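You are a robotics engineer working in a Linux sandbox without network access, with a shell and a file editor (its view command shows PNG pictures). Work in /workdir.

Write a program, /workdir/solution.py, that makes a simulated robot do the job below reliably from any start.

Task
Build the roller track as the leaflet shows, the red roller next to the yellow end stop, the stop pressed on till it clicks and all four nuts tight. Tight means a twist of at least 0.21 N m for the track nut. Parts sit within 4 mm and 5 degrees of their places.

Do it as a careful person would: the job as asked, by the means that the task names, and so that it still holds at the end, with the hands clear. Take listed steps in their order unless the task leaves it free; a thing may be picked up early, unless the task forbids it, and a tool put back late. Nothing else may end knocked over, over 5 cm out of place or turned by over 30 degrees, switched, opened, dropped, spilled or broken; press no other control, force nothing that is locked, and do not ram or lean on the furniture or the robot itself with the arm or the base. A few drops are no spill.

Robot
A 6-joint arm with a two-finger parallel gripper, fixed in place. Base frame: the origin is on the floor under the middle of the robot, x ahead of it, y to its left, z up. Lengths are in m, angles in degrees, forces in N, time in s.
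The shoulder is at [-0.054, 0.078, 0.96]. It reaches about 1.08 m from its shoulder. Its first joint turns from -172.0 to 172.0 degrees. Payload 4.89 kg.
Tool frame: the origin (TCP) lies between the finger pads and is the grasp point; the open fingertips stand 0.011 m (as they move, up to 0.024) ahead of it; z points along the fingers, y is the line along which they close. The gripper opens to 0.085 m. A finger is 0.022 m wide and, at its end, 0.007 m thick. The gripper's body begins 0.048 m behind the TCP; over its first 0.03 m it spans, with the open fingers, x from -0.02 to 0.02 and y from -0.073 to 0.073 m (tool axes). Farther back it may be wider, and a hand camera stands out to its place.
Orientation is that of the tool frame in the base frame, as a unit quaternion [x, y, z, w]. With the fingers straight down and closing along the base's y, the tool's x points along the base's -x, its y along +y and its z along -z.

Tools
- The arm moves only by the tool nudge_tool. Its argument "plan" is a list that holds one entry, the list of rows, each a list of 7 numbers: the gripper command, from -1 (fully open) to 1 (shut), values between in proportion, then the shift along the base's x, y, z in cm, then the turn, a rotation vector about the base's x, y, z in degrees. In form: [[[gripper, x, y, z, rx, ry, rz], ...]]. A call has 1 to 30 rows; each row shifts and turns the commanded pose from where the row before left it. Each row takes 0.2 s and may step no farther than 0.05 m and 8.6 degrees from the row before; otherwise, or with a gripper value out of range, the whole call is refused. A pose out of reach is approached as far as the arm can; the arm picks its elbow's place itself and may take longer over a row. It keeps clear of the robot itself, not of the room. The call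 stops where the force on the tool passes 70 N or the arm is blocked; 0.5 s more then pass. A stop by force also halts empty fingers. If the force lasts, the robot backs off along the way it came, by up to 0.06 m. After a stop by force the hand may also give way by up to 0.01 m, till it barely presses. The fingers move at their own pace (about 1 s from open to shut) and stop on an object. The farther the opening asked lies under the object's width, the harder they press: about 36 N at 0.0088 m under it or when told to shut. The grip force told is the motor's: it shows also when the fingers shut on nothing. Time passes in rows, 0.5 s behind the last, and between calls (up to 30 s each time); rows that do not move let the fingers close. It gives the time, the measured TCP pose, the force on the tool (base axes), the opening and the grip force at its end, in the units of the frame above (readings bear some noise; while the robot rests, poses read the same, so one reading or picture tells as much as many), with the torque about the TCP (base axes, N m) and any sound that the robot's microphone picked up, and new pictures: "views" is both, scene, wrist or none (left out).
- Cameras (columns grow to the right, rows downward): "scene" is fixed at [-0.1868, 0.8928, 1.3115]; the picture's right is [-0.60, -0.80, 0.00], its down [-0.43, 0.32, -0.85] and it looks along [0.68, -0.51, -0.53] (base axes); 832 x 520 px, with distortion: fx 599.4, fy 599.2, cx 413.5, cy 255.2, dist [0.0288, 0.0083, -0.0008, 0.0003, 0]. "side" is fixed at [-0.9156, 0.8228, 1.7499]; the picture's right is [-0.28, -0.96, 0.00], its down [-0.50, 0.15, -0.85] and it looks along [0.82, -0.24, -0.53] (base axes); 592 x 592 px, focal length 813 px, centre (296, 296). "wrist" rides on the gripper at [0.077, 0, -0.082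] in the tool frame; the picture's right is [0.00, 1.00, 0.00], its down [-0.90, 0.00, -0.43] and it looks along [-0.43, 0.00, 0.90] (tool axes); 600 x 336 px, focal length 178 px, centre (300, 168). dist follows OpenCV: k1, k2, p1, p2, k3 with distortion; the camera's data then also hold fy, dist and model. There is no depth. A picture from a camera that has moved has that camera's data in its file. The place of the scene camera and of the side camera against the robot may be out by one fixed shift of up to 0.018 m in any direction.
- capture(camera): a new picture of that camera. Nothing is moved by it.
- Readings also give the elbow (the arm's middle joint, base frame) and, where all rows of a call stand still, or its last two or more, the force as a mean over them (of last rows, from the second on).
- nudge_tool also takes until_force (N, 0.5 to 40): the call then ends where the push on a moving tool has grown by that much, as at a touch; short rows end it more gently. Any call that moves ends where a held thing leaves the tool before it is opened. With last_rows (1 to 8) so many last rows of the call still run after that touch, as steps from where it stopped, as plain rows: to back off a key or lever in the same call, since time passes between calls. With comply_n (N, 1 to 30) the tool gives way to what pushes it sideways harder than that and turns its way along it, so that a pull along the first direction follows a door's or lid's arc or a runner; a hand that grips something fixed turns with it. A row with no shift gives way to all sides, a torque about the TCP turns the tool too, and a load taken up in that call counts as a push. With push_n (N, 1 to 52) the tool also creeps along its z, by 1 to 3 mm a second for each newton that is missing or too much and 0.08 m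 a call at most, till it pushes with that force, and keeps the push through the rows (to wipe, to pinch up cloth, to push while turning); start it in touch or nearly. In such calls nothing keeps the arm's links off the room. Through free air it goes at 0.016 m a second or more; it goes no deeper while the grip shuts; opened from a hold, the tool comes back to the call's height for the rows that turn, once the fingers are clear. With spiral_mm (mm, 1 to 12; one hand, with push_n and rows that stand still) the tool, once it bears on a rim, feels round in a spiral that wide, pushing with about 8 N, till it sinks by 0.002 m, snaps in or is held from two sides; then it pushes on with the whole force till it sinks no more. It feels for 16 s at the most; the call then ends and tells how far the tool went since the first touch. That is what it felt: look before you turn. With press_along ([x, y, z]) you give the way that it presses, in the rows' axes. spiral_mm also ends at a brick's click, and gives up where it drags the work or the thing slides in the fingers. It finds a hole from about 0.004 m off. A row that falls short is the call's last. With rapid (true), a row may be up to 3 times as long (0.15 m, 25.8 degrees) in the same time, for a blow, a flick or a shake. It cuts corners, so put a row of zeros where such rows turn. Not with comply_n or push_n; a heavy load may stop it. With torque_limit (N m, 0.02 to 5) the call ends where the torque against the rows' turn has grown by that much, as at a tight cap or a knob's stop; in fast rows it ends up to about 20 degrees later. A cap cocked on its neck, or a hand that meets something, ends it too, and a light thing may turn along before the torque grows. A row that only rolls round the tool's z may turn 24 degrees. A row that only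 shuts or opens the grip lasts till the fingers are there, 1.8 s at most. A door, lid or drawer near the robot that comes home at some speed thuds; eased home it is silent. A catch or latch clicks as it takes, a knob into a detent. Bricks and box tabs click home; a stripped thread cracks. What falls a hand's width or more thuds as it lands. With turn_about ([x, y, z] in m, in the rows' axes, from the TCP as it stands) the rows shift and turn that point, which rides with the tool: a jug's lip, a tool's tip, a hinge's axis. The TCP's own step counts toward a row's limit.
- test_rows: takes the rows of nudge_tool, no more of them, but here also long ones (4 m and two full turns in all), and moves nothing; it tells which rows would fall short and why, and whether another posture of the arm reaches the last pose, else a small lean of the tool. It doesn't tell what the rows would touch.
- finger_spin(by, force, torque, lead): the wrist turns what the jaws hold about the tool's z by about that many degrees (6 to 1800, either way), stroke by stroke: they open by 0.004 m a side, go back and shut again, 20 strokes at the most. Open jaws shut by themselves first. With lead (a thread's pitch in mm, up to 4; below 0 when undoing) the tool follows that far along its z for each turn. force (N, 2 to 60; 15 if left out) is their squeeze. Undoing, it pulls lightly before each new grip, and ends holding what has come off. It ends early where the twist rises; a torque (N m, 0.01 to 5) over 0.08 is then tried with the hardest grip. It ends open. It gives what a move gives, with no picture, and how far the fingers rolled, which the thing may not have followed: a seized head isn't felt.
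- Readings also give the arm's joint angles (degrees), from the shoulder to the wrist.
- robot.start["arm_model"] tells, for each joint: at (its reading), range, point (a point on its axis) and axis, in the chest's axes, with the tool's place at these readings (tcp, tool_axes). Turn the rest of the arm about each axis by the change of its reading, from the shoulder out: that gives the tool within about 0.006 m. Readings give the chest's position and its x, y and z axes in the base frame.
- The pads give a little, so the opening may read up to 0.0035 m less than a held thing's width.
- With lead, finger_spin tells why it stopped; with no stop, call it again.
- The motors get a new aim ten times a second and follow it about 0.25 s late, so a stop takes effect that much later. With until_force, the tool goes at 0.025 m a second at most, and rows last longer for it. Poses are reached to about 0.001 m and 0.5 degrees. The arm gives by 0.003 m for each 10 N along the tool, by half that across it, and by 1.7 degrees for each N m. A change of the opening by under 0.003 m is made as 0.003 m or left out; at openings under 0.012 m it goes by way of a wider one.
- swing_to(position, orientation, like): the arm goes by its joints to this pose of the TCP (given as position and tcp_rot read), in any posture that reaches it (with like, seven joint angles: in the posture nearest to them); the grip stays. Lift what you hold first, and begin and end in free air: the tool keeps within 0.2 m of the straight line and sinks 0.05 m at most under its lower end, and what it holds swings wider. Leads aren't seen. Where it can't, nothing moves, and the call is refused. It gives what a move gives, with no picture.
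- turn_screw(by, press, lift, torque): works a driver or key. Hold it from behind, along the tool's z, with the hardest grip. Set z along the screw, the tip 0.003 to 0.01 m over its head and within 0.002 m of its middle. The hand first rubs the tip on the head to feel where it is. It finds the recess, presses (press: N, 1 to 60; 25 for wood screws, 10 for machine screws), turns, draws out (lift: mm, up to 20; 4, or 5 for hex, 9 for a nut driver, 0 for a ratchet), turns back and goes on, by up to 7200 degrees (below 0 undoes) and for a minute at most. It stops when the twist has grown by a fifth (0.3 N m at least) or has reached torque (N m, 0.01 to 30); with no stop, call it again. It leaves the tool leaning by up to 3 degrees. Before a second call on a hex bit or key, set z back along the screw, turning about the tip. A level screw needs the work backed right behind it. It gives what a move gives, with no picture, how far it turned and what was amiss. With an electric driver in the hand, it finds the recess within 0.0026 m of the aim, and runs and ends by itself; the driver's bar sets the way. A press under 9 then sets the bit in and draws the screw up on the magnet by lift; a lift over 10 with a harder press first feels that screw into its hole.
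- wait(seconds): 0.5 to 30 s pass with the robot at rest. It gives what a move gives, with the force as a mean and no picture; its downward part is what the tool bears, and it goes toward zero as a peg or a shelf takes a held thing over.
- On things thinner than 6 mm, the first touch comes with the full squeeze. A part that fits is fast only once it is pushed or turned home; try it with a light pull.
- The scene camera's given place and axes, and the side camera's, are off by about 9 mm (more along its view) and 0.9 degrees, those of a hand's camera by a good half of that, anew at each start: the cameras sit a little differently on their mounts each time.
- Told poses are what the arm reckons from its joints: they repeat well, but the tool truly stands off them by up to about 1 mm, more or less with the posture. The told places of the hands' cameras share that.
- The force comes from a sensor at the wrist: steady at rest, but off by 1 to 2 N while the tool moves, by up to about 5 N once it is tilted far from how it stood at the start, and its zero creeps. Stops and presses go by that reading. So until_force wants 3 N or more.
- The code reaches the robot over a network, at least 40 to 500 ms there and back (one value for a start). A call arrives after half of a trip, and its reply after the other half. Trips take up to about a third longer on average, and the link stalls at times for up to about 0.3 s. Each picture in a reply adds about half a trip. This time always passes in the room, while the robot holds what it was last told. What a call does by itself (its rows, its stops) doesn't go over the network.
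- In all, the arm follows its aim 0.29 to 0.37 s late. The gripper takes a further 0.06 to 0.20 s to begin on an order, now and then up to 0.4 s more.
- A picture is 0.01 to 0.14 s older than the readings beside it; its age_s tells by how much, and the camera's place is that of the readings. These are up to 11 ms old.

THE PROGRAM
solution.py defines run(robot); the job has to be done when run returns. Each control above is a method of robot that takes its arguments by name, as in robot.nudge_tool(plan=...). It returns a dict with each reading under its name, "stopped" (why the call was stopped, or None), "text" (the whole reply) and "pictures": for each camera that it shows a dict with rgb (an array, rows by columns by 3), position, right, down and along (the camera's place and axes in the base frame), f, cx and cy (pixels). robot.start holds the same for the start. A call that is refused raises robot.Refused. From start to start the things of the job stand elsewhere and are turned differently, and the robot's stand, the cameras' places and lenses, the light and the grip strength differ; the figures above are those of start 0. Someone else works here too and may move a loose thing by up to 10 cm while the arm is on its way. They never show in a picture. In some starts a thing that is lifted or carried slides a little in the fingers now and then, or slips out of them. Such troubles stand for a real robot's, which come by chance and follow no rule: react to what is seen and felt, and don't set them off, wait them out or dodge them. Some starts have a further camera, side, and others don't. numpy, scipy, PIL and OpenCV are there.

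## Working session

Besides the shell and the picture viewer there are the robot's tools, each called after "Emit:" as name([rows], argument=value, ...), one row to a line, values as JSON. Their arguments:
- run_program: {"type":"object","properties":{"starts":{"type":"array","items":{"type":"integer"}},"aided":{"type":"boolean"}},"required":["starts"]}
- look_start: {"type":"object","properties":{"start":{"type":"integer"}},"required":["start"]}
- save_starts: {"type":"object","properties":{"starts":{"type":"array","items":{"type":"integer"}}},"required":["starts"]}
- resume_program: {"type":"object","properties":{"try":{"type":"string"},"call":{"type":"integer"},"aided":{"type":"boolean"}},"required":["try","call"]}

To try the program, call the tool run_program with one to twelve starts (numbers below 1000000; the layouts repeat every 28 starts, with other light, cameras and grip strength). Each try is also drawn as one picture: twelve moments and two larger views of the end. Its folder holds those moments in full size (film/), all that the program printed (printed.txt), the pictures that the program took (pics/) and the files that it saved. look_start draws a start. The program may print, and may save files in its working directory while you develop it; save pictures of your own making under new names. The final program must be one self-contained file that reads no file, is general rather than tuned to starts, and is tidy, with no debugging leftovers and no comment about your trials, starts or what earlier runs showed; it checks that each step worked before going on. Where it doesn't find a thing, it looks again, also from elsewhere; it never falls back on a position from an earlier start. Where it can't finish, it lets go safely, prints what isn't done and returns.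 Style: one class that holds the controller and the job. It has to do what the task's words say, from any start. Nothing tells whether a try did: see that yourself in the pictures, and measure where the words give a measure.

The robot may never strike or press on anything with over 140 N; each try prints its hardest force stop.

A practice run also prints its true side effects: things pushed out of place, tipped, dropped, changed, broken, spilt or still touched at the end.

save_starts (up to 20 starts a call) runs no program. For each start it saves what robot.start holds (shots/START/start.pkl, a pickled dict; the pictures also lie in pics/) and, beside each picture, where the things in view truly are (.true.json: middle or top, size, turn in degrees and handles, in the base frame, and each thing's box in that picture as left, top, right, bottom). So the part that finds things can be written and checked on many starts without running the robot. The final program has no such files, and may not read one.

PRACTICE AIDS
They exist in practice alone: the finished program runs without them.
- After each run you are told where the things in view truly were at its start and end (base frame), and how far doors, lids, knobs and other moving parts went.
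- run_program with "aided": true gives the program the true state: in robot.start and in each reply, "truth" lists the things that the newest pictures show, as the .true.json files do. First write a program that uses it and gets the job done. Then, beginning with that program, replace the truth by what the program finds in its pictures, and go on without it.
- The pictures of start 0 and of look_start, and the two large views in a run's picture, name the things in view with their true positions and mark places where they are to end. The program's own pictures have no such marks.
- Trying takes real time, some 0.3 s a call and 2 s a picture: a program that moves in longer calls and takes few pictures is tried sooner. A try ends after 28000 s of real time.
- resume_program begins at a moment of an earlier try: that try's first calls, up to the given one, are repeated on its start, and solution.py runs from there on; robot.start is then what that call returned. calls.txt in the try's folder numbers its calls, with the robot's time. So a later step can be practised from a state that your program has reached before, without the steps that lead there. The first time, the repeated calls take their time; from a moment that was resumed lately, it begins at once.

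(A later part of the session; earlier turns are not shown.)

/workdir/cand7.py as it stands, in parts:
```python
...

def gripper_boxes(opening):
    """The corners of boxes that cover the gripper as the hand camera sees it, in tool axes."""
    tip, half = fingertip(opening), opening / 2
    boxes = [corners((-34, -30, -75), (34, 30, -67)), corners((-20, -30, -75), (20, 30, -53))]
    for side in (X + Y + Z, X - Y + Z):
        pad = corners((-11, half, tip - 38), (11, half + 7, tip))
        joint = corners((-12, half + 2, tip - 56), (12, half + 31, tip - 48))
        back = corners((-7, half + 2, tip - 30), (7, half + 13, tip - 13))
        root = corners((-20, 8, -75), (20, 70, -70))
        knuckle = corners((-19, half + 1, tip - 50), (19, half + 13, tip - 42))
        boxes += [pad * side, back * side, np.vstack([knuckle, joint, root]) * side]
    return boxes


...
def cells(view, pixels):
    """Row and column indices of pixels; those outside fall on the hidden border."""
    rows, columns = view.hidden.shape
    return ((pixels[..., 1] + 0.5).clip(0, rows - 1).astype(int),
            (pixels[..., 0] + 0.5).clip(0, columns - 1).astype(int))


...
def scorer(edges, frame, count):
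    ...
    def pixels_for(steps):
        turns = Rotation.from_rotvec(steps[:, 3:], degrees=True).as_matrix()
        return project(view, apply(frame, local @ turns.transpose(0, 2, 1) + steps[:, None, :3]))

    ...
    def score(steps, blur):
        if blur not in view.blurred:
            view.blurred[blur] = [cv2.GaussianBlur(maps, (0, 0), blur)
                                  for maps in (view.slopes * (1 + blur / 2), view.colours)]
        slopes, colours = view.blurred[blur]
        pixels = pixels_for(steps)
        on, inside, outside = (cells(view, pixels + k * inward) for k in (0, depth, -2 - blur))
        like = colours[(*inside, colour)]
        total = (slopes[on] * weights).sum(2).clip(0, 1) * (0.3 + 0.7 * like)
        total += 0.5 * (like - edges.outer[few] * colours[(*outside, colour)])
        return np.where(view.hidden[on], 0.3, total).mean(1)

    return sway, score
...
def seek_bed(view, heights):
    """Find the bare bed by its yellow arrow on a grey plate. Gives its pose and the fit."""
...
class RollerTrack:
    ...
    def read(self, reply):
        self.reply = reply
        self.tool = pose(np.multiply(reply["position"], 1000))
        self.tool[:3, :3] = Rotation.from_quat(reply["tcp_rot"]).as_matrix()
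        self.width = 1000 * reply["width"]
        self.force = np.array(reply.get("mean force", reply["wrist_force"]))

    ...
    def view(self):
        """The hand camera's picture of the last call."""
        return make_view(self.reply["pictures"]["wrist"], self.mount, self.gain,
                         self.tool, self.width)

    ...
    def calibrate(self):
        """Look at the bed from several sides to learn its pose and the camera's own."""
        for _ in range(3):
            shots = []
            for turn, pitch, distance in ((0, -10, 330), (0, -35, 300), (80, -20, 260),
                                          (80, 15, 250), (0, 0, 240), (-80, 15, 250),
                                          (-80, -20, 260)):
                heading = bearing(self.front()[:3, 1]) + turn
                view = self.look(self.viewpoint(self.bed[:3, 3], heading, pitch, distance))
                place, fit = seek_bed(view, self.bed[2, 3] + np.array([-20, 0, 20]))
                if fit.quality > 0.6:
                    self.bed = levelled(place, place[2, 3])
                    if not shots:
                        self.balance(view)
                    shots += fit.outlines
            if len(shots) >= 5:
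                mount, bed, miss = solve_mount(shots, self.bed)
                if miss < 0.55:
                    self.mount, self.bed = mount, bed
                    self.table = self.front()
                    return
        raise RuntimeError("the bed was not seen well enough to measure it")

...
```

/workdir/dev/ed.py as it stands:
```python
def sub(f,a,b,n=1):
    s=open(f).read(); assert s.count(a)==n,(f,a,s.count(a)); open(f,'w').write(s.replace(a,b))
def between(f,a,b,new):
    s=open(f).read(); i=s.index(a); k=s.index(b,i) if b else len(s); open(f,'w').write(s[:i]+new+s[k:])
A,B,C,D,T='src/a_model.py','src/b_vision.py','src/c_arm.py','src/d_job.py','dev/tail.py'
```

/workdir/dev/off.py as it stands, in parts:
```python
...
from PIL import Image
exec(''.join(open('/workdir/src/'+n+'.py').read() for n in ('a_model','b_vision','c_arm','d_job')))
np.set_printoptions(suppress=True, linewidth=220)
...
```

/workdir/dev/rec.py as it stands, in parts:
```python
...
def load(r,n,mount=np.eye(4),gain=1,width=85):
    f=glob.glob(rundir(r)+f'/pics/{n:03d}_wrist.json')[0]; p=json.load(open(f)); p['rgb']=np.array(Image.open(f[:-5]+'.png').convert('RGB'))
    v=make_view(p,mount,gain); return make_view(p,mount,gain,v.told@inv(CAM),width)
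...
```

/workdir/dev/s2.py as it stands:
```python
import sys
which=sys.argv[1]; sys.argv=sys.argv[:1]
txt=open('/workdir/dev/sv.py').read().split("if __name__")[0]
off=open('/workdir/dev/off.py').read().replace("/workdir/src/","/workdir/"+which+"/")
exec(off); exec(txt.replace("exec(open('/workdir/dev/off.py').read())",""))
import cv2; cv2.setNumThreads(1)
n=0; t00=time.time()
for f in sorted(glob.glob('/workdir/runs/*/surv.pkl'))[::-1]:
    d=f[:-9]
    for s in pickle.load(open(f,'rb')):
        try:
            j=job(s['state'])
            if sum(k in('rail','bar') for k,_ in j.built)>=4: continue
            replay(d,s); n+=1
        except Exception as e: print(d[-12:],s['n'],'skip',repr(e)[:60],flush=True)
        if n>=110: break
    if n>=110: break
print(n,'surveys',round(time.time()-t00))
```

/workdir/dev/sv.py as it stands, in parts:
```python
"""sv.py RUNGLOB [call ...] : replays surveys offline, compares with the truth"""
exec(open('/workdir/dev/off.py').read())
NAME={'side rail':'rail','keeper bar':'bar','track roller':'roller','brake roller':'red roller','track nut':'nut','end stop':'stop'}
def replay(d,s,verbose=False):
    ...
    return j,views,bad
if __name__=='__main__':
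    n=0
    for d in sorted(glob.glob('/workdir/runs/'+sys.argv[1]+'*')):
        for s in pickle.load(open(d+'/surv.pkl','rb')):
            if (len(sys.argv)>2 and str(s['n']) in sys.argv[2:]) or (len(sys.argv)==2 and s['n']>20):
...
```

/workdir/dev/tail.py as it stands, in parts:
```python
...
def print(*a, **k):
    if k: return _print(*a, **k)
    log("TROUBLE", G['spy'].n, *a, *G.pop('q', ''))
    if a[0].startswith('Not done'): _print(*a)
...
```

Emit:
run_program(starts=[315,309,292,293,294,295,296,297,298,299])

```text
start 315: the program ran to its end; ended at 1098 s after 480 calls; force stops 0; side effects: none; picture: runs/043_start315/film.png
truly, at the start (base frame, m): track bed middle [0.692, 0.426, 0.769], turned -45.0 degrees; side rail middle [0.853, 0.293, 0.755], turned -144.0 degrees; keeper bar middle [0.984, 0.192, 0.755], turned 34.0 degrees; side rail middle [0.945, 0.295, 0.755], turned 45.0 degrees; keeper bar middle [1.016, 0.146, 0.755], turned 34.0 degrees; track roller middle [0.442, 0.648, 0.76], turned -20.0 degrees; track roller middle [0.482, 0.633, 0.76], turned -20.0 degrees; track roller middle [0.523, 0.619, 0.76], turned -20.0 degrees; track roller middle [0.32, 0.691, 0.76], turned -20.0 degrees; track roller middle [0.361, 0.677, 0.76], turned -20.0 degrees; brake roller middle [0.401, 0.662, 0.76], turned -20.0 degrees; track nut middle [0.454, 0.417, 0.748], turned -91.0 degrees; track nut middle [0.528, 0.371, 0.748], turned 113.0 degrees; track nut middle [0.5, 0.317, 0.748], turned 20.0 degrees; track nut middle [0.627, 0.236, 0.748], turned 51.0 degrees; end stop middle [0.679, 0.17, 0.749], turned 134.0 degrees
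truly, at the end (base frame, m): track bed middle [0.691, 0.425, 0.769], turned -45.0 degrees; side rail middle [0.629, 0.364, 0.763], turned 135.0 degrees; keeper bar middle [0.753, 0.488, 0.781], turned -45.0 degrees; side rail middle [0.753, 0.488, 0.763], turned -45.0 degrees; keeper bar middle [0.629, 0.363, 0.781], turned -45.0 degrees; track roller middle [0.676, 0.441, 0.772], turned -45.0 degrees; track roller middle [0.646, 0.473, 0.772], turned -45.0 degrees; track roller middle [0.615, 0.503, 0.772], turned -45.0 degrees; track roller middle [0.736, 0.381, 0.772], turned -45.0 degrees; track roller middle [0.705, 0.411, 0.772], turned -45.0 degrees; brake roller middle [0.766, 0.351, 0.772], turned -45.0 degrees; track nut middle [0.657, 0.584, 0.792], turned -49.0 degrees; track nut middle [0.533, 0.46, 0.792], turned -121.0 degrees; track nut middle [0.849, 0.391, 0.792], turned -39.0 degrees; track nut middle [0.725, 0.267, 0.792], turned -73.0 degrees; end stop middle [0.791, 0.326, 0.779], turned -45.0 degrees

start 309: the program ran to its end; ended at 1326 s after 546 calls; force stops 0; side effects: none; picture: runs/043_start309/film.png
truly, at the start (base frame, m): track bed middle [0.728, 0.504, 0.769], turned -42.0 degrees; side rail middle [0.812, 0.297, 0.755], turned 48.0 degrees; keeper bar middle [0.997, 0.28, 0.755], turned 45.0 degrees; side rail middle [0.898, 0.311, 0.755], turned 45.0 degrees; keeper bar middle [1.037, 0.241, 0.755], turned 45.0 degrees; track roller middle [0.45, 0.734, 0.76], turned -17.0 degrees; track roller middle [0.491, 0.721, 0.76], turned -17.0 degrees; track roller middle [0.532, 0.708, 0.76], turned -17.0 degrees; track roller middle [0.327, 0.772, 0.76], turned -17.0 degrees; track roller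 middle [0.368, 0.76, 0.76], turned -17.0 degrees; brake roller middle [0.409, 0.747, 0.76], turned -17.0 degrees; track nut middle [0.482, 0.469, 0.748], turned -27.0 degrees; track nut middle [0.389, 0.476, 0.748], turned -28.0 degrees; track nut middle [0.55, 0.433, 0.748], turned -29.0 degrees; track nut middle [0.633, 0.377, 0.748], turned 120.0 degrees; end stop middle [0.687, 0.295, 0.749], turned -87.0 degrees
truly, at the end (base frame, m): track bed middle [0.684, 0.475, 0.769], turned -43.0 degrees; side rail middle [0.624, 0.41, 0.763], turned -43.0 degrees; keeper bar middle [0.744, 0.539, 0.781], turned -43.0 degrees; side rail middle [0.743, 0.54, 0.763], turned -43.0 degrees; keeper bar middle [0.625, 0.41, 0.781], turned -43.0 degrees; track roller middle [0.668, 0.489, 0.772], turned -43.0 degrees; track roller middle [0.636, 0.519, 0.772], turned -43.0 degrees; track roller middle [0.605, 0.549, 0.772], turned -43.0 degrees; track roller middle [0.732, 0.432, 0.772], turned -43.0 degrees; track roller middle [0.699, 0.461, 0.772], turned -43.0 degrees; brake roller middle [0.762, 0.402, 0.772], turned -43.0 degrees; track nut middle [0.525, 0.503, 0.792], turned 70.0 degrees; track nut middle [0.724, 0.318, 0.792], turned -169.0 degrees; track nut middle [0.644, 0.632, 0.792], turned 44.0 degrees; track nut middle [0.844, 0.447, 0.792], turned 68.0 degrees; end stop middle [0.788, 0.379, 0.779], turned -43.0 degrees

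start 292: the program ran to its end; ended at 1177 s after 545 calls; force stops 0; side effects: none; picture: runs/043_start292/film.png
truly, at the start (base frame, m): track bed middle [0.686, 0.572, 0.769], turned -39.0 degrees; side rail middle [0.761, 0.338, 0.755], turned 38.0 degrees; keeper bar middle [0.923, 0.315, 0.755], turned 38.0 degrees; side rail middle [0.82, 0.309, 0.755], turned 46.0 degrees; keeper bar middle [0.957, 0.271, 0.755], turned 38.0 degrees; track roller middle [0.457, 0.809, 0.76], turned -51.0 degrees; track roller middle [0.484, 0.776, 0.76], turned -51.0 degrees; track roller middle [0.511, 0.742, 0.76], turned -51.0 degrees; track roller middle [0.376, 0.909, 0.76], turned -51.0 degrees; track roller middle [0.403, 0.876, 0.76], turned -51.0 degrees; brake roller middle [0.43, 0.843, 0.76], turned -51.0 degrees; track nut middle [0.41, 0.524, 0.748], turned -78.0 degrees; track nut middle [0.46, 0.559, 0.748], turned 109.0 degrees; track nut middle [0.481, 0.45, 0.748], turned -61.0 degrees; track nut middle [0.516, 0.489, 0.748], turned -146.0 degrees; end stop middle [0.6, 0.333, 0.749], turned -107.0 degrees
truly, at the end (base frame, m): track bed middle [0.645, 0.521, 0.769], turned -39.0 degrees; side rail middle [0.589, 0.453, 0.763], turned -39.0 degrees; keeper bar middle [0.7, 0.59, 0.781], turned -39.0 degrees; side rail middle [0.7, 0.59, 0.763], turned -38.0 degrees; keeper bar middle [0.59, 0.453, 0.781], turned -39.0 degrees; track roller middle [0.629, 0.535, 0.772], turned -39.0 degrees; track roller middle [0.594, 0.562, 0.772], turned -39.0 degrees; track roller middle [0.56, 0.589, 0.772], turned -39.0 degrees; track roller middle [0.694, 0.481, 0.772], turned -39.0 degrees; track roller middle [0.661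, 0.508, 0.772], turned -39.0 degrees; brake roller middle [0.728, 0.454, 0.772], turned -39.0 degrees; track nut middle [0.484, 0.537, 0.792], turned 43.0 degrees; track nut middle [0.806, 0.505, 0.792], turned 53.0 degrees; track nut middle [0.594, 0.675, 0.792], turned -7.0 degrees; track nut middle [0.697, 0.368, 0.792], turned 92.0 degrees; end stop middle [0.756, 0.433, 0.779], turned 142.0 degrees
Fitting a stop: the stop is not where it was seen.

start 293: the program ran to its end; ended at 1203 s after 498 calls; force stops 0; side effects: none; picture: runs/043_start293/film.png
truly, at the start (base frame, m): track bed middle [0.63, 0.58, 0.769], turned 138.0 degrees; side rail middle [0.765, 0.409, 0.755], turned -135.0 degrees; keeper bar middle [0.812, 0.269, 0.755], turned 55.0 degrees; side rail middle [0.794, 0.344, 0.755], turned 46.0 degrees; keeper bar middle [0.857, 0.237, 0.755], turned 55.0 degrees; track roller middle [0.401, 0.83, 0.76], turned -62.0 degrees; track roller middle [0.421, 0.792, 0.76], turned -62.0 degrees; track roller middle [0.441, 0.754, 0.76], turned -62.0 degrees; track roller middle [0.34, 0.944, 0.76], turned -62.0 degrees; track roller middle [0.36, 0.906, 0.76], turned -62.0 degrees; brake roller middle [0.38, 0.868, 0.76], turned -62.0 degrees; track nut middle [0.311, 0.591, 0.748], turned -136.0 degrees; track nut middle [0.51, 0.443, 0.748], turned -119.0 degrees; track nut middle [0.42, 0.481, 0.748], turned 63.0 degrees; track nut middle [0.492, 0.387, 0.748], turned 62.0 degrees; end stop middle [0.572, 0.344, 0.749], turned 35.0 degrees
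truly, at the end (base frame, m): track bed middle [0.621, 0.57, 0.769], turned 138.0 degrees; side rail middle [0.561, 0.504, 0.763], turned 138.0 degrees; keeper bar middle [0.68, 0.634, 0.781], turned -42.0 degrees; side rail middle [0.68, 0.634, 0.763], turned -42.0 degrees; keeper bar middle [0.562, 0.505, 0.781], turned -42.0 degrees; track roller middle [0.637, 0.555, 0.772], turned -42.0 degrees; track roller middle [0.669, 0.527, 0.772], turned -42.0 degrees; track roller middle [0.7, 0.498, 0.772], turned -42.0 degrees; track roller middle [0.574, 0.614, 0.772], turned -42.0 degrees; track roller middle [0.605, 0.583, 0.772], turned -42.0 degrees; brake roller middle [0.541, 0.642, 0.772], turned -42.0 degrees; track nut middle [0.461, 0.596, 0.792], turned -57.0 degrees; track nut middle [0.78, 0.543, 0.792], turned -179.0 degrees; track nut middle [0.662, 0.413, 0.792], turned -74.0 degrees; track nut middle [0.579, 0.726, 0.792], turned 109.0 degrees; end stop middle [0.516, 0.665, 0.779], turned 138.0 degrees
Fitting a rail: the rail is not where it was seen.

start 294: the program ran to its end; ended at 1176 s after 528 calls; force stops 0; side effects: none; picture: runs/043_start294/film.png
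truly, at the start (base frame, m): track bed middle [0.719, 0.503, 0.769], turned -51.0 degrees; side rail middle [0.863, 0.346, 0.755], turned 48.0 degrees; keeper bar middle [0.966, 0.251, 0.755], turned 37.0 degrees; side rail middle [0.88, 0.284, 0.755], turned 44.0 degrees; keeper bar middle [1.0, 0.206, 0.755], turned 37.0 degrees; track roller middle [0.475, 0.705, 0.76], turned -59.0 degrees; track roller middle [0.497, 0.668, 0.76], turned -59.0 degrees; track roller middle [0.519, 0.631, 0.76], turned -59.0 degrees; track roller middle [0.409, 0.815, 0.76], turned -59.0 degrees; track roller middle [0.431, 0.778, 0.76], turned -59.0 degrees; brake roller middle [0.453, 0.742, 0.76], turned -59.0 degrees; track nut middle [0.572, 0.422, 0.748], turned 112.0 degrees; track nut middle [0.525, 0.478, 0.748], turned -51.0 degrees; track nut middle [0.427, 0.452, 0.748], turned 100.0 degrees; track nut middle [0.503, 0.4, 0.748], turned -172.0 degrees; end stop middle [0.614, 0.321, 0.749], turned -67.0 degrees
truly, at the end (base frame, m): track bed middle [0.693, 0.495, 0.769], turned -52.0 degrees; side rail middle [0.623, 0.44, 0.763], turned -52.0 degrees; keeper bar middle [0.762, 0.55, 0.781], turned -52.0 degrees; side rail middle [0.762, 0.549, 0.763], turned -52.0 degrees; keeper bar middle [0.624, 0.441, 0.781], turned -52.0 degrees; track roller middle [0.68, 0.512, 0.772], turned -52.0 degrees; track roller middle [0.652, 0.546, 0.772], turned -52.0 degrees; track roller middle [0.626, 0.579, 0.772], turned -52.0 degrees; track roller middle [0.733, 0.445, 0.772], turned -52.0 degrees; track roller middle [0.706, 0.479, 0.772], turned -52.0 degrees; brake roller middle [0.76, 0.41, 0.772], turned -52.0 degrees; track nut middle [0.678, 0.656, 0.792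], turned 155.0 degrees; track nut middle [0.54, 0.547, 0.792], turned 49.0 degrees; track nut middle [0.846, 0.443, 0.792], turned 14.0 degrees; track nut middle [0.708, 0.334, 0.792], turned 55.0 degrees; end stop middle [0.78, 0.384, 0.779], turned -51.0 degrees
Fitting a rail: it slipped out of the fingers.
Fitting a rail: the stop is not where it was seen.

start 295: the program ran to its end; ended at 1351 s after 569 calls; force stops 0; side effects: none; picture: runs/043_start295/film.png
truly, at the start (base frame, m): track bed middle [0.64, 0.461, 0.769], turned 138.0 degrees; side rail middle [0.91, 0.033, 0.755], turned 39.0 degrees; keeper bar middle [0.853, 0.203, 0.755], turned 63.0 degrees; side rail middle [0.742, 0.227, 0.755], turned 45.0 degrees; keeper bar middle [0.903, 0.177, 0.755], turned 63.0 degrees; track roller middle [0.387, 0.743, 0.76], turned -45.0 degrees; track roller middle [0.418, 0.713, 0.76], turned -45.0 degrees; track roller middle [0.448, 0.683, 0.76], turned -45.0 degrees; track roller middle [0.295, 0.834, 0.76], turned -45.0 degrees; track roller middle [0.326, 0.804, 0.76], turned -45.0 degrees; brake roller middle [0.357, 0.774, 0.76], turned -45.0 degrees; track nut middle [0.365, 0.493, 0.748], turned -130.0 degrees; track nut middle [0.32, 0.447, 0.748], turned 110.0 degrees; track nut middle [0.413, 0.434, 0.748], turned -10.0 degrees; track nut middle [0.542, 0.29, 0.748], turned 115.0 degrees; end stop middle [0.576, 0.202, 0.749], turned -90.0 degrees
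truly, at the end (base frame, m): track bed middle [0.639, 0.461, 0.769], turned 138.0 degrees; side rail middle [0.698, 0.526, 0.763], turned -42.0 degrees; keeper bar middle [0.698, 0.526, 0.781], turned -42.0 degrees; side rail middle [0.581, 0.395, 0.763], turned -42.0 degrees; keeper bar middle [0.581, 0.396, 0.781], turned -42.0 degrees; track roller middle [0.656, 0.447, 0.772], turned -42.0 degrees; track roller middle [0.688, 0.418, 0.772], turned -42.0 degrees; track roller middle [0.721, 0.39, 0.772], turned -42.0 degrees; track roller middle [0.592, 0.505, 0.772], turned -42.0 degrees; track roller middle [0.625, 0.476, 0.772], turned -42.0 degrees; brake roller middle [0.559, 0.533, 0.772], turned -42.0 degrees; track nut middle [0.683, 0.305, 0.792], turned 101.0 degrees; track nut middle [0.479, 0.486, 0.792], turned -10.0 degrees; track nut middle [0.799, 0.437, 0.792], turned -67.0 degrees; track nut middle [0.596, 0.617, 0.792], turned -179.0 degrees; end stop middle [0.534, 0.555, 0.779], turned -41.0 degrees
Fitting a bar: it slipped out of the fingers.
Fitting a bar: it slipped out of the fingers.
Fitting a nut: it slipped out of the fingers.
Fitting a nut: it slipped out of the fingers.

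start 296: the program ran to its end; ended at 1068 s after 477 calls; force stops 0; side effects: none; picture: runs/043_start296/film.png
truly, at the start (base frame, m): track bed middle [0.644, 0.496, 0.769], turned -47.0 degrees; side rail middle [0.734, 0.31, 0.755], turned 46.0 degrees; keeper bar middle [0.884, 0.248, 0.755], turned 46.0 degrees; side rail middle [0.766, 0.24, 0.755], turned 43.0 degrees; keeper bar middle [0.924, 0.209, 0.755], turned 46.0 degrees; track roller middle [0.415, 0.719, 0.76], turned -76.0 degrees; track roller middle [0.425, 0.677, 0.76], turned -76.0 degrees; track roller middle [0.436, 0.635, 0.76], turned -76.0 degrees; track roller middle [0.383, 0.844, 0.76], turned -76.0 degrees; track roller middle [0.394, 0.802, 0.76], turned -76.0 degrees; brake roller middle [0.404, 0.76, 0.76], turned -76.0 degrees; track nut middle [0.35, 0.486, 0.748], turned -65.0 degrees; track nut middle [0.422, 0.483, 0.748], turned -127.0 degrees; track nut middle [0.477, 0.413, 0.748], turned -151.0 degrees; track nut middle [0.468, 0.335, 0.748], turned -129.0 degrees; end stop middle [0.559, 0.352, 0.749], turned 51.0 degrees
truly, at the end (base frame, m): track bed middle [0.644, 0.496, 0.769], turned -47.0 degrees; side rail middle [0.579, 0.437, 0.763], turned -47.0 degrees; keeper bar middle [0.708, 0.555, 0.781], turned -47.0 degrees; side rail middle [0.708, 0.556, 0.763], turned -47.0 degrees; keeper bar middle [0.58, 0.436, 0.781], turned -47.0 degrees; track roller middle [0.629, 0.512, 0.772], turned -47.0 degrees; track roller middle [0.599, 0.543, 0.772], turned -47.0 degrees; track roller middle [0.57, 0.576, 0.772], turned -47.0 degrees; track roller middle [0.687, 0.45, 0.772], turned -47.0 degrees; track roller middle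 [0.658, 0.481, 0.772], turned -47.0 degrees; brake roller middle [0.716, 0.418, 0.772], turned -47.0 degrees; track nut middle [0.672, 0.336, 0.792], turned 159.0 degrees; track nut middle [0.487, 0.535, 0.792], turned -21.0 degrees; track nut middle [0.616, 0.655, 0.792], turned -103.0 degrees; track nut middle [0.801, 0.456, 0.792], turned 177.0 degrees; end stop middle [0.74, 0.392, 0.779], turned -47.0 degrees

start 297: the program did not end by itself; ended at 27 s after 9 calls; force stops 0; side effects: none; picture: runs/043_start297/film.png
truly, at the start (base frame, m): track bed middle [0.931, -0.092, 0.769], turned -82.0 degrees; side rail middle [0.873, -0.314, 0.755], turned -3.0 degrees; keeper bar middle [0.906, -0.475, 0.755], turned -12.0 degrees; side rail middle [0.858, -0.362, 0.755], turned -1.0 degrees; keeper bar middle [0.894, -0.529, 0.755], turned -12.0 degrees; track roller middle [0.818, 0.25, 0.76], turned -61.0 degrees; track roller middle [0.839, 0.212, 0.76], turned -61.0 degrees; track roller middle [0.86, 0.175, 0.76], turned -61.0 degrees; track roller middle [0.755, 0.363, 0.76], turned -61.0 degrees; track roller middle [0.776, 0.325, 0.76], turned -61.0 degrees; brake roller middle [0.797, 0.288, 0.76], turned -61.0 degrees; track nut middle [0.726, 0.069, 0.748], turned -96.0 degrees; track nut middle [0.752, 0.013, 0.748], turned -80.0 degrees; track nut middle [0.739, -0.058, 0.748], turned 13.0 degrees; track nut middle [0.707, -0.128, 0.748], turned -81.0 degrees; end stop middle [0.7, -0.237, 0.749], turned 150.0 degrees
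truly, at the end (base frame, m): track bed middle [0.931, -0.092, 0.769], turned -82.0 degrees; side rail middle [0.873, -0.314, 0.755], turned -3.0 degrees; keeper bar middle [0.906, -0.475, 0.755], turned -12.0 degrees; side rail middle [0.858, -0.362, 0.755], turned -1.0 degrees; keeper bar middle [0.894, -0.529, 0.755], turned -12.0 degrees; track roller middle [0.818, 0.25, 0.76], turned -61.0 degrees; track roller middle [0.839, 0.212, 0.76], turned -61.0 degrees; track roller middle [0.86, 0.175, 0.76], turned -61.0 degrees; track roller middle [0.755, 0.363, 0.76], turned -61.0 degrees; track roller middle [0.776, 0.325, 0.76], turned -61.0 degrees; brake roller middle [0.797, 0.288, 0.76], turned -61.0 degrees; track nut middle [0.726, 0.069, 0.748], turned -96.0 degrees; track nut middle [0.752, 0.013, 0.748], turned -80.0 degrees; track nut middle [0.739, -0.058, 0.748], turned 13.0 degrees; track nut middle [0.707, -0.128, 0.748], turned -81.0 degrees; end stop middle [0.7, -0.237, 0.749], turned 150.0 degrees

start 298: the program ran to its end; ended at 1297 s after 531 calls; force stops 0; side effects: none; picture: runs/043_start298/film.png
truly, at the start (base frame, m): track bed middle [0.909, -0.083, 0.769], turned -88.0 degrees; side rail middle [0.894, -0.276, 0.755], turned -1.0 degrees; keeper bar middle [0.899, -0.432, 0.755], turned 2.0 degrees; side rail middle [0.913, -0.343, 0.755], turned 3.0 degrees; keeper bar middle [0.901, -0.488, 0.755], turned 2.0 degrees; track roller middle [0.909, 0.25, 0.76], turned -82.0 degrees; track roller middle [0.915, 0.207, 0.76], turned -82.0 degrees; track roller middle [0.921, 0.165, 0.76], turned -82.0 degrees; track roller middle [0.891, 0.378, 0.76], turned -82.0 degrees; track roller middle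 [0.897, 0.335, 0.76], turned -82.0 degrees; brake roller middle [0.903, 0.293, 0.76], turned -82.0 degrees; track nut middle [0.745, 0.016, 0.748], turned -67.0 degrees; track nut middle [0.691, 0.112, 0.748], turned -119.0 degrees; track nut middle [0.73, -0.099, 0.748], turned 84.0 degrees; track nut middle [0.746, -0.043, 0.748], turned 21.0 degrees; end stop middle [0.691, -0.265, 0.749], turned -8.0 degrees
truly, at the end (base frame, m): track bed middle [0.85, -0.061, 0.769], turned -89.0 degrees; side rail middle [0.761, -0.061, 0.763], turned -89.0 degrees; keeper bar middle [0.938, -0.059, 0.781], turned -89.0 degrees; side rail middle [0.938, -0.059, 0.763], turned -89.0 degrees; keeper bar middle [0.762, -0.062, 0.781], turned -89.0 degrees; track roller middle [0.85, -0.039, 0.772], turned -89.0 degrees; track roller middle [0.849, 0.005, 0.772], turned -89.0 degrees; track roller middle [0.848, 0.048, 0.772], turned -89.0 degrees; track roller middle [0.851, -0.124, 0.772], turned -89.0 degrees; track roller middle [0.85, -0.081, 0.772], turned -89.0 degrees; brake roller middle [0.851, -0.168, 0.772], turned -90.0 degrees; track nut middle [0.764, -0.198, 0.792], turned 160.0 degrees; track nut middle [0.76, 0.074, 0.792], turned -5.0 degrees; track nut middle [0.936, 0.076, 0.792], turned 152.0 degrees; track nut middle [0.94, -0.196, 0.792], turned -18.0 degrees; end stop middle [0.852, -0.202, 0.779], turned 91.0 degrees

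start 299: the program ran to its end; ended at 1262 s after 502 calls; force stops 0; side effects: none; picture: runs/043_start299/film.png
truly, at the start (base frame, m): track bed middle [0.751, 0.403, 0.769], turned -47.0 degrees; side rail middle [0.833, 0.17, 0.755], turned 44.0 degrees; keeper bar middle [1.019, 0.144, 0.755], turned 58.0 degrees; side rail middle [0.884, 0.157, 0.755], turned 43.0 degrees; keeper bar middle [1.066, 0.115, 0.755], turned 58.0 degrees; track roller middle [0.535, 0.626, 0.76], turned -57.0 degrees; track roller middle [0.558, 0.59, 0.76], turned -57.0 degrees; track roller middle [0.582, 0.553, 0.76], turned -57.0 degrees; track roller middle [0.465, 0.734, 0.76], turned -57.0 degrees; track roller middle [0.489, 0.698, 0.76], turned -57.0 degrees; brake roller middle [0.512, 0.662, 0.76], turned -57.0 degrees; track nut middle [0.512, 0.432, 0.748], turned -49.0 degrees; track nut middle [0.535, 0.318, 0.748], turned 69.0 degrees; track nut middle [0.593, 0.23, 0.748], turned -42.0 degrees; track nut middle [0.672, 0.274, 0.748], turned -72.0 degrees; end stop middle [0.694, 0.163, 0.749], turned 128.0 degrees
truly, at the end (base frame, m): track bed middle [0.735, 0.389, 0.769], turned -47.0 degrees; side rail middle [0.669, 0.329, 0.763], turned -47.0 degrees; keeper bar middle [0.799, 0.448, 0.781], turned -47.0 degrees; side rail middle [0.798, 0.448, 0.763], turned -47.0 degrees; keeper bar middle [0.67, 0.328, 0.781], turned -47.0 degrees; track roller middle [0.719, 0.405, 0.772], turned -47.0 degrees; track roller middle [0.689, 0.436, 0.772], turned -47.0 degrees; track roller middle [0.661, 0.468, 0.772], turned -47.0 degrees; track roller middle [0.778, 0.341, 0.772], turned -47.0 degrees; track roller middle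 [0.748, 0.374, 0.772], turned -47.0 degrees; brake roller middle [0.807, 0.311, 0.772], turned -47.0 degrees; track nut middle [0.578, 0.428, 0.792], turned 75.0 degrees; track nut middle [0.763, 0.229, 0.792], turned -64.0 degrees; track nut middle [0.892, 0.349, 0.792], turned -94.0 degrees; track nut middle [0.707, 0.548, 0.792], turned -13.0 degrees; end stop middle [0.831, 0.285, 0.779], turned -47.0 degrees
```

```bash
cd /workdir; ls -la runs/043_start297 runs/043_start297/pics; cat runs/043_start297/printed.txt; cut -c1-260 runs/043_start297/calls.txt; tail -3 v/new2.txt; free -m; dmesg 2>/dev/null | tail -5
```

```text
runs/043_start297:
total 1120
drwxr-xr-x   4 agent agent    4096 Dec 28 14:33 .
drwxr-xr-x 167 agent agent    4096 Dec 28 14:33 ..
-rw-r--r--   1 agent agent     176 Jan  1  1970 calls.txt
drwxr-xr-x   2 agent agent    4096 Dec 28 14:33 film
-rw-r--r--   1 agent agent 1034365 Jan  1  1970 film.png
drwxr-xr-x   2 agent agent    4096 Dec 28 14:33 pics
-rw-r--r--   1 agent agent       0 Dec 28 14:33 printed.txt
-rw-r--r--   1 agent agent   88490 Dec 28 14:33 solution.py

runs/043_start297/pics:
total 3748
drwxr-xr-x 2 agent agent   4096 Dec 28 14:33 .
drwxr-xr-x 4 agent agent   4096 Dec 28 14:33 ..
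-rw-r--r-- 1 agent agent    276 Jan  1  1970 000_scene.json
-rw-r--r-- 1 agent agent 560586 Jan  1  1970 000_scene.png
-rw-r--r-- 1 agent agent    199 Jan  1  1970 000_side.json
-rw-r--r-- 1 agent agent 529516 Jan  1  1970 000_side.png
-rw-r--r-- 1 agent agent    193 Jan  1  1970 000_wrist.json
-rw-r--r-- 1 agent agent 274079 Jan  1  1970 000_wrist.png
-rw-r--r-- 1 agent agent    201 Jan  1  1970 002_wrist.json
-rw-r--r-- 1 agent agent 310064 Jan  1  1970 002_wrist.png
-rw-r--r-- 1 agent agent    199 Jan  1  1970 004_wrist.json
-rw-r--r-- 1 agent agent 303654 Jan  1  1970 004_wrist.png
-rw-r--r-- 1 agent agent    199 Jan  1  1970 005_wrist.json
-rw-r--r-- 1 agent agent 311926 Jan  1  1970 005_wrist.png
-rw-r--r-- 1 agent agent    197 Jan  1  1970 006_wrist.json
-rw-r--r-- 1 agent agent 305609 Jan  1  1970 006_wrist.png
-rw-r--r-- 1 agent agent    197 Jan  1  1970 008_wrist.json
-rw-r--r-- 1 agent agent 292526 Jan  1  1970 008_wrist.png
-rw-r--r-- 1 agent agent    200 Jan  1  1970 009_wrist.json
-rw-r--r-- 1 agent agent 283336 Jan  1  1970 009_wrist.png
-rw-r--r-- 1 agent agent    198 Jan  1  1970 011_wrist.json
-rw-r--r-- 1 agent agent 292096 Jan  1  1970 011_wrist.png
-rw-r--r-- 1 agent agent    197 Jan  1  1970 012_wrist.json
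-rw-r--r-- 1 agent agent 297856 Jan  1  1970 012_wrist.png
1 2.2 s nudge_tool
2 5.2 s nudge_tool
3 7.4 s nudge_tool
4 9.9 s nudge_tool
5 13.8 s nudge_tool
6 16.6 s nudge_tool
7 20.5 s nudge_tool
8 24.5 s nudge_tool
9 27.2 s nudge_tool
022_start124 284 10s ('miss', 'track roller', [-523.0, -663.0, -726.0], 90, 999) ('miss', 'track nut', [-237.0, -204.0, 14.0], 90, 72)
022_start124 289 15s ('miss', 'track roller', [-523.0, -663.0, -726.0], 90, 999) ('miss', 'track nut', [-237.0, -204.0, 14.0], 90, 72)
110 surveys 1540
               total        used        free      shared  buff/cache   available
Mem:            3984         374        3614          13         239        3609
Swap:              0           0           0
```

View /workdir/runs/043_start297/film.png

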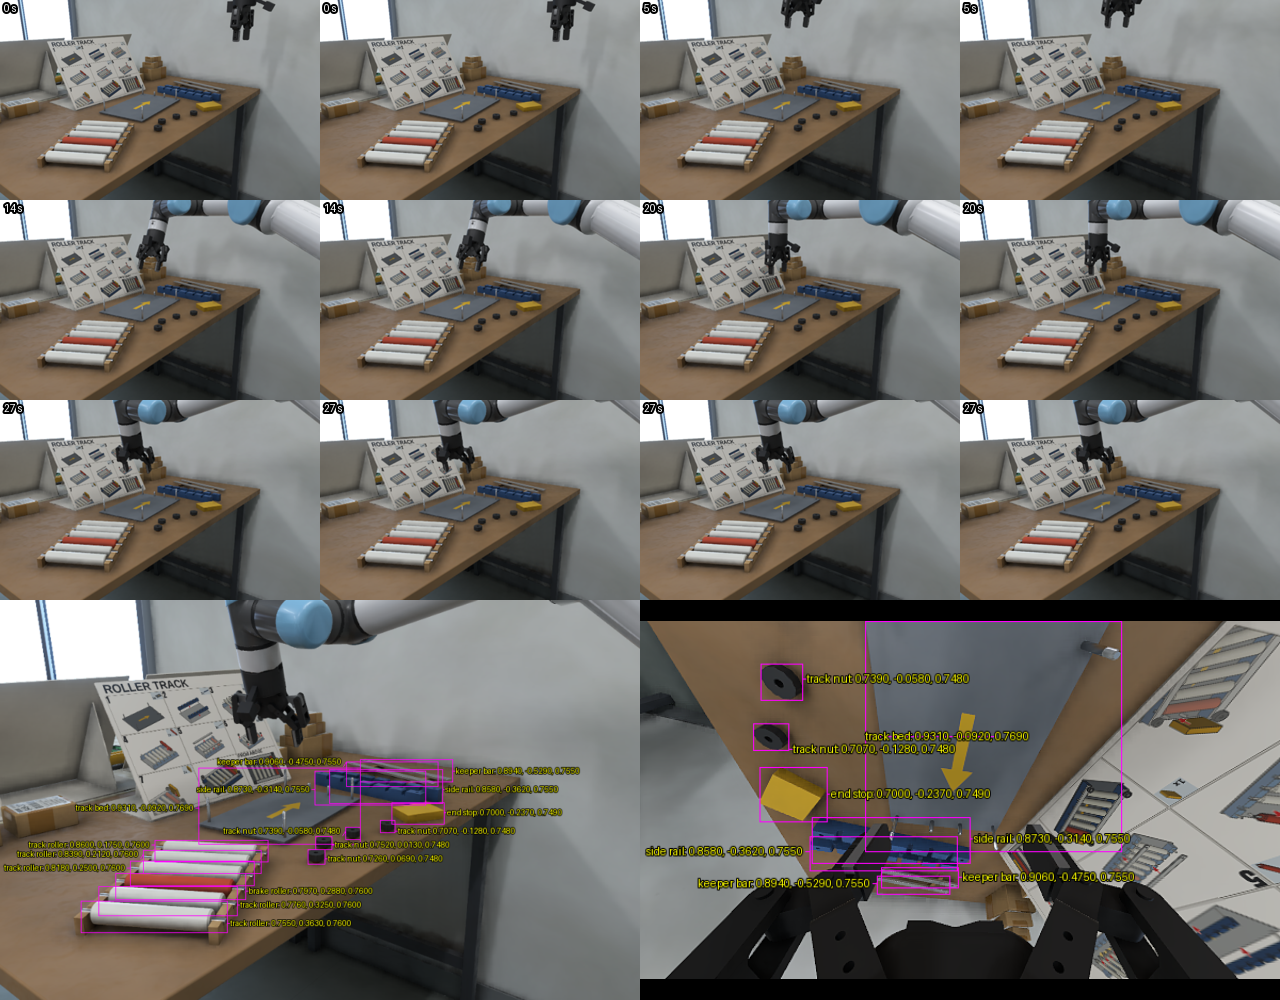

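```bash
cd /workdir && grep -v ^035 v/new.txt | sed -E 's/ [0-9]+s//' > v/n1.txt; grep -v ^035 v/new2.txt | sed -E 's/ [0-9]+s//' > v/n2.txt; wc -l v/n1.txt v/n2.txt; diff v/n1.txt v/n2.txt | cut -c1-250 | head -70
```

```text
  17 v/n1.txt
  17 v/n2.txt
  34 total
17c17
< 110 surveys 1641
---
> 110 surveys 1540
```

```bash
cd /workdir && python - <<'E'
exec(open('dev/ed.py').read())
sub(B,'''        if blur not in view.blurred:
            view.blurred[blur] = [cv2.GaussianBlur(maps, (0, 0), blur)
                                  for maps in (view.slopes * (1 + blur / 2), view.colours)]
        slopes, colours = view.blurred[blur]
        pixels = pixels_for(steps)
        on, inside, outside = (cells(view, pixels + k * inward) for k in (0, depth, -2 - blur))
        like = colours[(*inside, colour)]
        total = (slopes[on] * weights).sum(2).clip(0, 1) * (0.3 + 0.7 * like)
        total += 0.5 * (like - edges.outer[few] * colours[(*outside, colour)])
        return np.where(view.hidden[on], 0.3, total).mean(1)
''','''        slopes, colours = blurred(view, blur)
        pixels = pixels_for(steps)
        on, inside, outside = (cells(view, pixels + k * inward) for k in (0, depth, -2 - blur))
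        like, beyond = (colours[(*where, colour)] / 100 for where in (inside, outside))
        edge = (slopes[on] * weights).sum(2) * (1 + blur / 2) / 100
        total = edge.clip(0, 1) * (0.3 + 0.7 * like) + 0.5 * (like - edges.outer[few] * beyond)
        return np.where(view.hidden[on], 0.3, total).mean(1)
''')
sub(B,'''def gripper_boxes(opening):
''','''def blurred(view, blur):
    """A picture's slope and colour maps, blurred. They are kept in whole percent to save memory."""
    if blur not in view.blurred:
        view.blurred[blur] = [np.rint(100 * cv2.GaussianBlur(maps, (0, 0), blur)).astype(np.int8)
                              for maps in (view.slopes, view.colours)]
    return view.blurred[blur]


def gripper_boxes(opening):
''')
sub(C,'''                place, fit = seek_bed(view, self.bed[2, 3] + np.array([-20, 0, 20]))
''','''                place, fit = seek_bed(view, self.bed[2, 3] + np.array([-20, 0, 20]))
                view.blurred.clear()
''')
E
awk 'length>100' src/*.py; python dev/mem.py
```

```text
start now 101 MB, peak 101 t 0.5
043_start297 7 0.2269415029594371 [ 0.9  8.2 -3.2 -0.2  0.3 -0.3] [930.8 -91.5 739.3 -82.6   0.    0. ]
calibration 297 now 108 MB, peak 353 t 4.2
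041_start253 7 0.2712105869783418 [ 1.9  3.3 -1.6  0.2  0.4  0.3] [728.6 504.6 740.7 -41.9   0.    0. ]
calibration 253 now 108 MB, peak 357 t 7.9
stock 5 now 261 MB, peak 357 t 32.0
[('rail', [812.5, 297.9, 756.6]), ('rail', [897.8, 310.9, 756.4]), ('roller', [491.5, 722.3, 761.0]), ('roller', [532.5, 709.4, 761.5])] 15
stock 10 now 376 MB, peak 419 t 76.5
[('rail', [783.0, 235.2, 756.3]), ('rail', [897.8, 310.9, 756.1]), ('roller', [532.3, 708.7, 761.8]), ('roller', [450.3, 734.5, 761.8])] 15
hunt now 360 MB, peak 419 t 102.4
```

```bash
cd /workdir && rm -rf src_bak11 && cp -r src src_bak11 && /usr/bin/env bash -c 'python dev/s2.py src_bak11 > v/new3.txt 2>&1'; grep -v ^035 v/new3.txt | sed -E 's/ [0-9]+s//' > v/n3.txt; diff v/n2.txt v/n3.txt | cut -c1-250 | head -40
```

```text
Still running in the background as job /tmp/bash_jobs.1000/1575d2693500 (pid 12807).
```

```bash
cd /workdir && cat /tmp/bash_jobs.1000/1575d2693500/stdout; echo ---; cut -c1-220 v/n3.txt
```

```text
0a1
> 030_start209 199 ('miss', 'track roller', [-428.0, 44.0, 26.0], 81, 12) ('false', 'roller', [-423.0, 40.0, 36.0, 72.0, 10.0, 0.0])
13,14c14,15
< 022_start124 274 ('miss', 'track roller', [-523.0, -663.0, -726.0], 90, 999) ('miss', 'track nut', [-237.0, -204.0, 14.0], 90, 72) ('false', 'roller', [-121.0, 182.0, 15.0, 172.0, 5.0, 0.0])
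< 022_start124 279 ('miss', 'track roller', [-523.0, -663.0, -726.0], 90, 999) ('miss', 'track nut', [-237.0, -204.0, 14.0], 90, 72)
---
> 022_start124 274 ('miss', 'track roller', [-523.0, -663.0, -726.0], 90, 999) ('miss', 'track nut', [-237.0, -204.0, 14.0], 90, 72)
> 022_start124 279 ('miss', 'track roller', [-523.0, -663.0, -726.0], 90, 999) ('miss', 'track nut', [-237.0, -204.0, 14.0], 90, 72) ('false', 'roller', [-120.0, 183.0, 14.0, 173.0, 3.0, 0.0])
17c18
< 110 surveys 1540
---
> 110 surveys 1541
---
030_start209 199 ('miss', 'track roller', [-428.0, 44.0, 26.0], 81, 12) ('false', 'roller', [-423.0, 40.0, 36.0, 72.0, 10.0, 0.0])
022_start124 61 ('miss', 'track nut', [-237.0, -204.0, 14.0], 90, 72)
022_start124 66 ('miss', 'track nut', [-237.0, -204.0, 14.0], 90, 72)
022_start124 95 ('miss', 'track nut', [-237.0, -204.0, 14.0], 90, 72)
022_start124 100 ('miss', 'track nut', [-237.0, -204.0, 14.0], 90, 72)
022_start124 121 ('miss', 'track nut', [-237.0, -204.0, 14.0], 90, 72)
022_start124 126 ('miss', 'track nut', [-237.0, -204.0, 14.0], 90, 72)
022_start124 166 ('miss', 'track nut', [-237.0, -204.0, 14.0], 90, 72)
022_start124 177 ('miss', 'track nut', [-237.0, -204.0, 14.0], 90, 72)
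022_start124 187 ('miss', 'track nut', [-237.0, -204.0, 14.0], 90, 72)
022_start124 201 ('miss', 'track nut', [-237.0, -204.0, 14.0], 90, 72)
022_start124 217 ('miss', 'track nut', [-237.0, -204.0, 14.0], 90, 72)
022_start124 222 ('miss', 'track nut', [-237.0, -204.0, 14.0], 90, 72)
022_start124 274 ('miss', 'track roller', [-523.0, -663.0, -726.0], 90, 999) ('miss', 'track nut', [-237.0, -204.0, 14.0], 90, 72)
022_start124 279 ('miss', 'track roller', [-523.0, -663.0, -726.0], 90, 999) ('miss', 'track nut', [-237.0, -204.0, 14.0], 90, 72) ('false', 'roller', [-120.0, 183.0, 14.0, 173.0, 3.0, 0.0])
022_start124 284 ('miss', 'track roller', [-523.0, -663.0, -726.0], 90, 999) ('miss', 'track nut', [-237.0, -204.0, 14.0], 90, 72)
022_start124 289 ('miss', 'track roller', [-523.0, -663.0, -726.0], 90, 999) ('miss', 'track nut', [-237.0, -204.0, 14.0], 90, 72)
110 surveys 1541
```

```bash
cd /workdir && cat dev/sv.py | head -50; cat > dev/s5.py <<'E'
import sys
which=sys.argv[1]; sys.argv=sys.argv[:1]
txt=open('/workdir/dev/sv.py').read().split("if __name__")[0]
off=open('/workdir/dev/off.py').read().replace("/workdir/src/","/workdir/"+which+"/")
exec(off); exec(txt.replace("exec(open('/workdir/dev/off.py').read())",""))
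cv2.setNumThreads(1)
d='/workdir/runs/030_start209'
s=[s for s in pickle.load(open(d+'/surv.pkl','rb')) if s['n']==199][0]
orig=np.random.default_rng
for seed in range(8):
    np.random.default_rng=lambda _=0,seed=seed: orig(seed)
    print(which,'seed',seed,end=': ',flush=True); replay(d,s); print()
E
(python dev/s5.py src_bak10 > v/o1.txt 2>&1 &); python dev/s5.py src_bak11 > v/o2.txt 2>&1; sleep 10; grep -v '^$' v/o1.txt v/o2.txt | cut -c1-220
```

```text
"""sv.py RUNGLOB [call ...] : replays surveys offline, compares with the truth"""
exec(open('/workdir/dev/off.py').read())
NAME={'side rail':'rail','keeper bar':'bar','track roller':'roller','brake roller':'red roller','track nut':'nut','end stop':'stop'}
def replay(d,s,verbose=False):
    j=job(s['state']); j.table_end=596; views=[view_of(d,i) for i in s['views']]
    truth={}
    for i in s['views']:
        for t in i['truth'] or []:
            if t['name'] in NAME: truth[t['name'],tuple(np.round(t['centre'],2))]=t
    t0=time.time()
    try: j.take_stock(views,s['frames'],s['seats'])
    except RuntimeError as e: print('  ERR',e)
    bad=[]; parts=j.others()[1:]
    for t in truth.values():
        c=np.multiply(t['centre'],1000); e=min([norm(p[:3,3]-c) for k,p in parts if k==NAME[t['name']]]+[999])
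        if e>6: bad.append(('miss',t['name'],apply(inv(j.table),c).round().tolist(),t['tilt'],round(e)))
    for k,p in j.loose:
        e=min([norm(p[:3,3]-np.multiply(t['centre'],1000)) for t in truth.values() if NAME[t['name']]==k]+[999])
        if e>6: bad.append(('false',k,show(inv(j.table)@p).round().tolist()))
    if bad or verbose: print(d[-12:],s['n'],f'{time.time()-t0:.0f}s',*bad,flush=True)
    return j,views,bad
if __name__=='__main__':
    n=0
    for d in sorted(glob.glob('/workdir/runs/'+sys.argv[1]+'*')):
        for s in pickle.load(open(d+'/surv.pkl','rb')):
            if (len(sys.argv)>2 and str(s['n']) in sys.argv[2:]) or (len(sys.argv)==2 and s['n']>20):
                j,views,bad=replay(d,s,len(sys.argv)>2); n+=1
                if len(sys.argv)>2: sheet([draw(v,j.others(),scale=1.4) for v in views[1:4]+[views[0]]],2,'/workdir/v/a.png')
    print(n,'surveys')
v/o1.txt:src_bak10 seed 0: 
v/o1.txt:src_bak10 seed 1: 
v/o1.txt:src_bak10 seed 2: 
v/o1.txt:src_bak10 seed 3: 
v/o1.txt:src_bak10 seed 4: 030_start209 199 7s ('miss', 'track roller', [-428.0, 44.0, 26.0], 81, 7) ('false', 'roller', [-431.0, 44.0, 20.0, 69.0, 3.0, 0.0])
v/o1.txt:src_bak10 seed 5: 
v/o1.txt:src_bak10 seed 6: 
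v/o1.txt:src_bak10 seed 7: 
v/o2.txt:src_bak11 seed 0: 030_start209 199 15s ('miss', 'track roller', [-428.0, 44.0, 26.0], 81, 12) ('false', 'roller', [-423.0, 40.0, 36.0, 72.0, 10.0, 0.0])
v/o2.txt:src_bak11 seed 1: 
v/o2.txt:src_bak11 seed 2: 
v/o2.txt:src_bak11 seed 3: 
v/o2.txt:src_bak11 seed 4: 030_start209 199 7s ('miss', 'track roller', [-428.0, 44.0, 26.0], 81, 7) ('false', 'roller', [-431.0, 44.0, 20.0, 69.0, 3.0, 0.0])
v/o2.txt:src_bak11 seed 5: 
v/o2.txt:src_bak11 seed 6: 
v/o2.txt:src_bak11 seed 7: 
```

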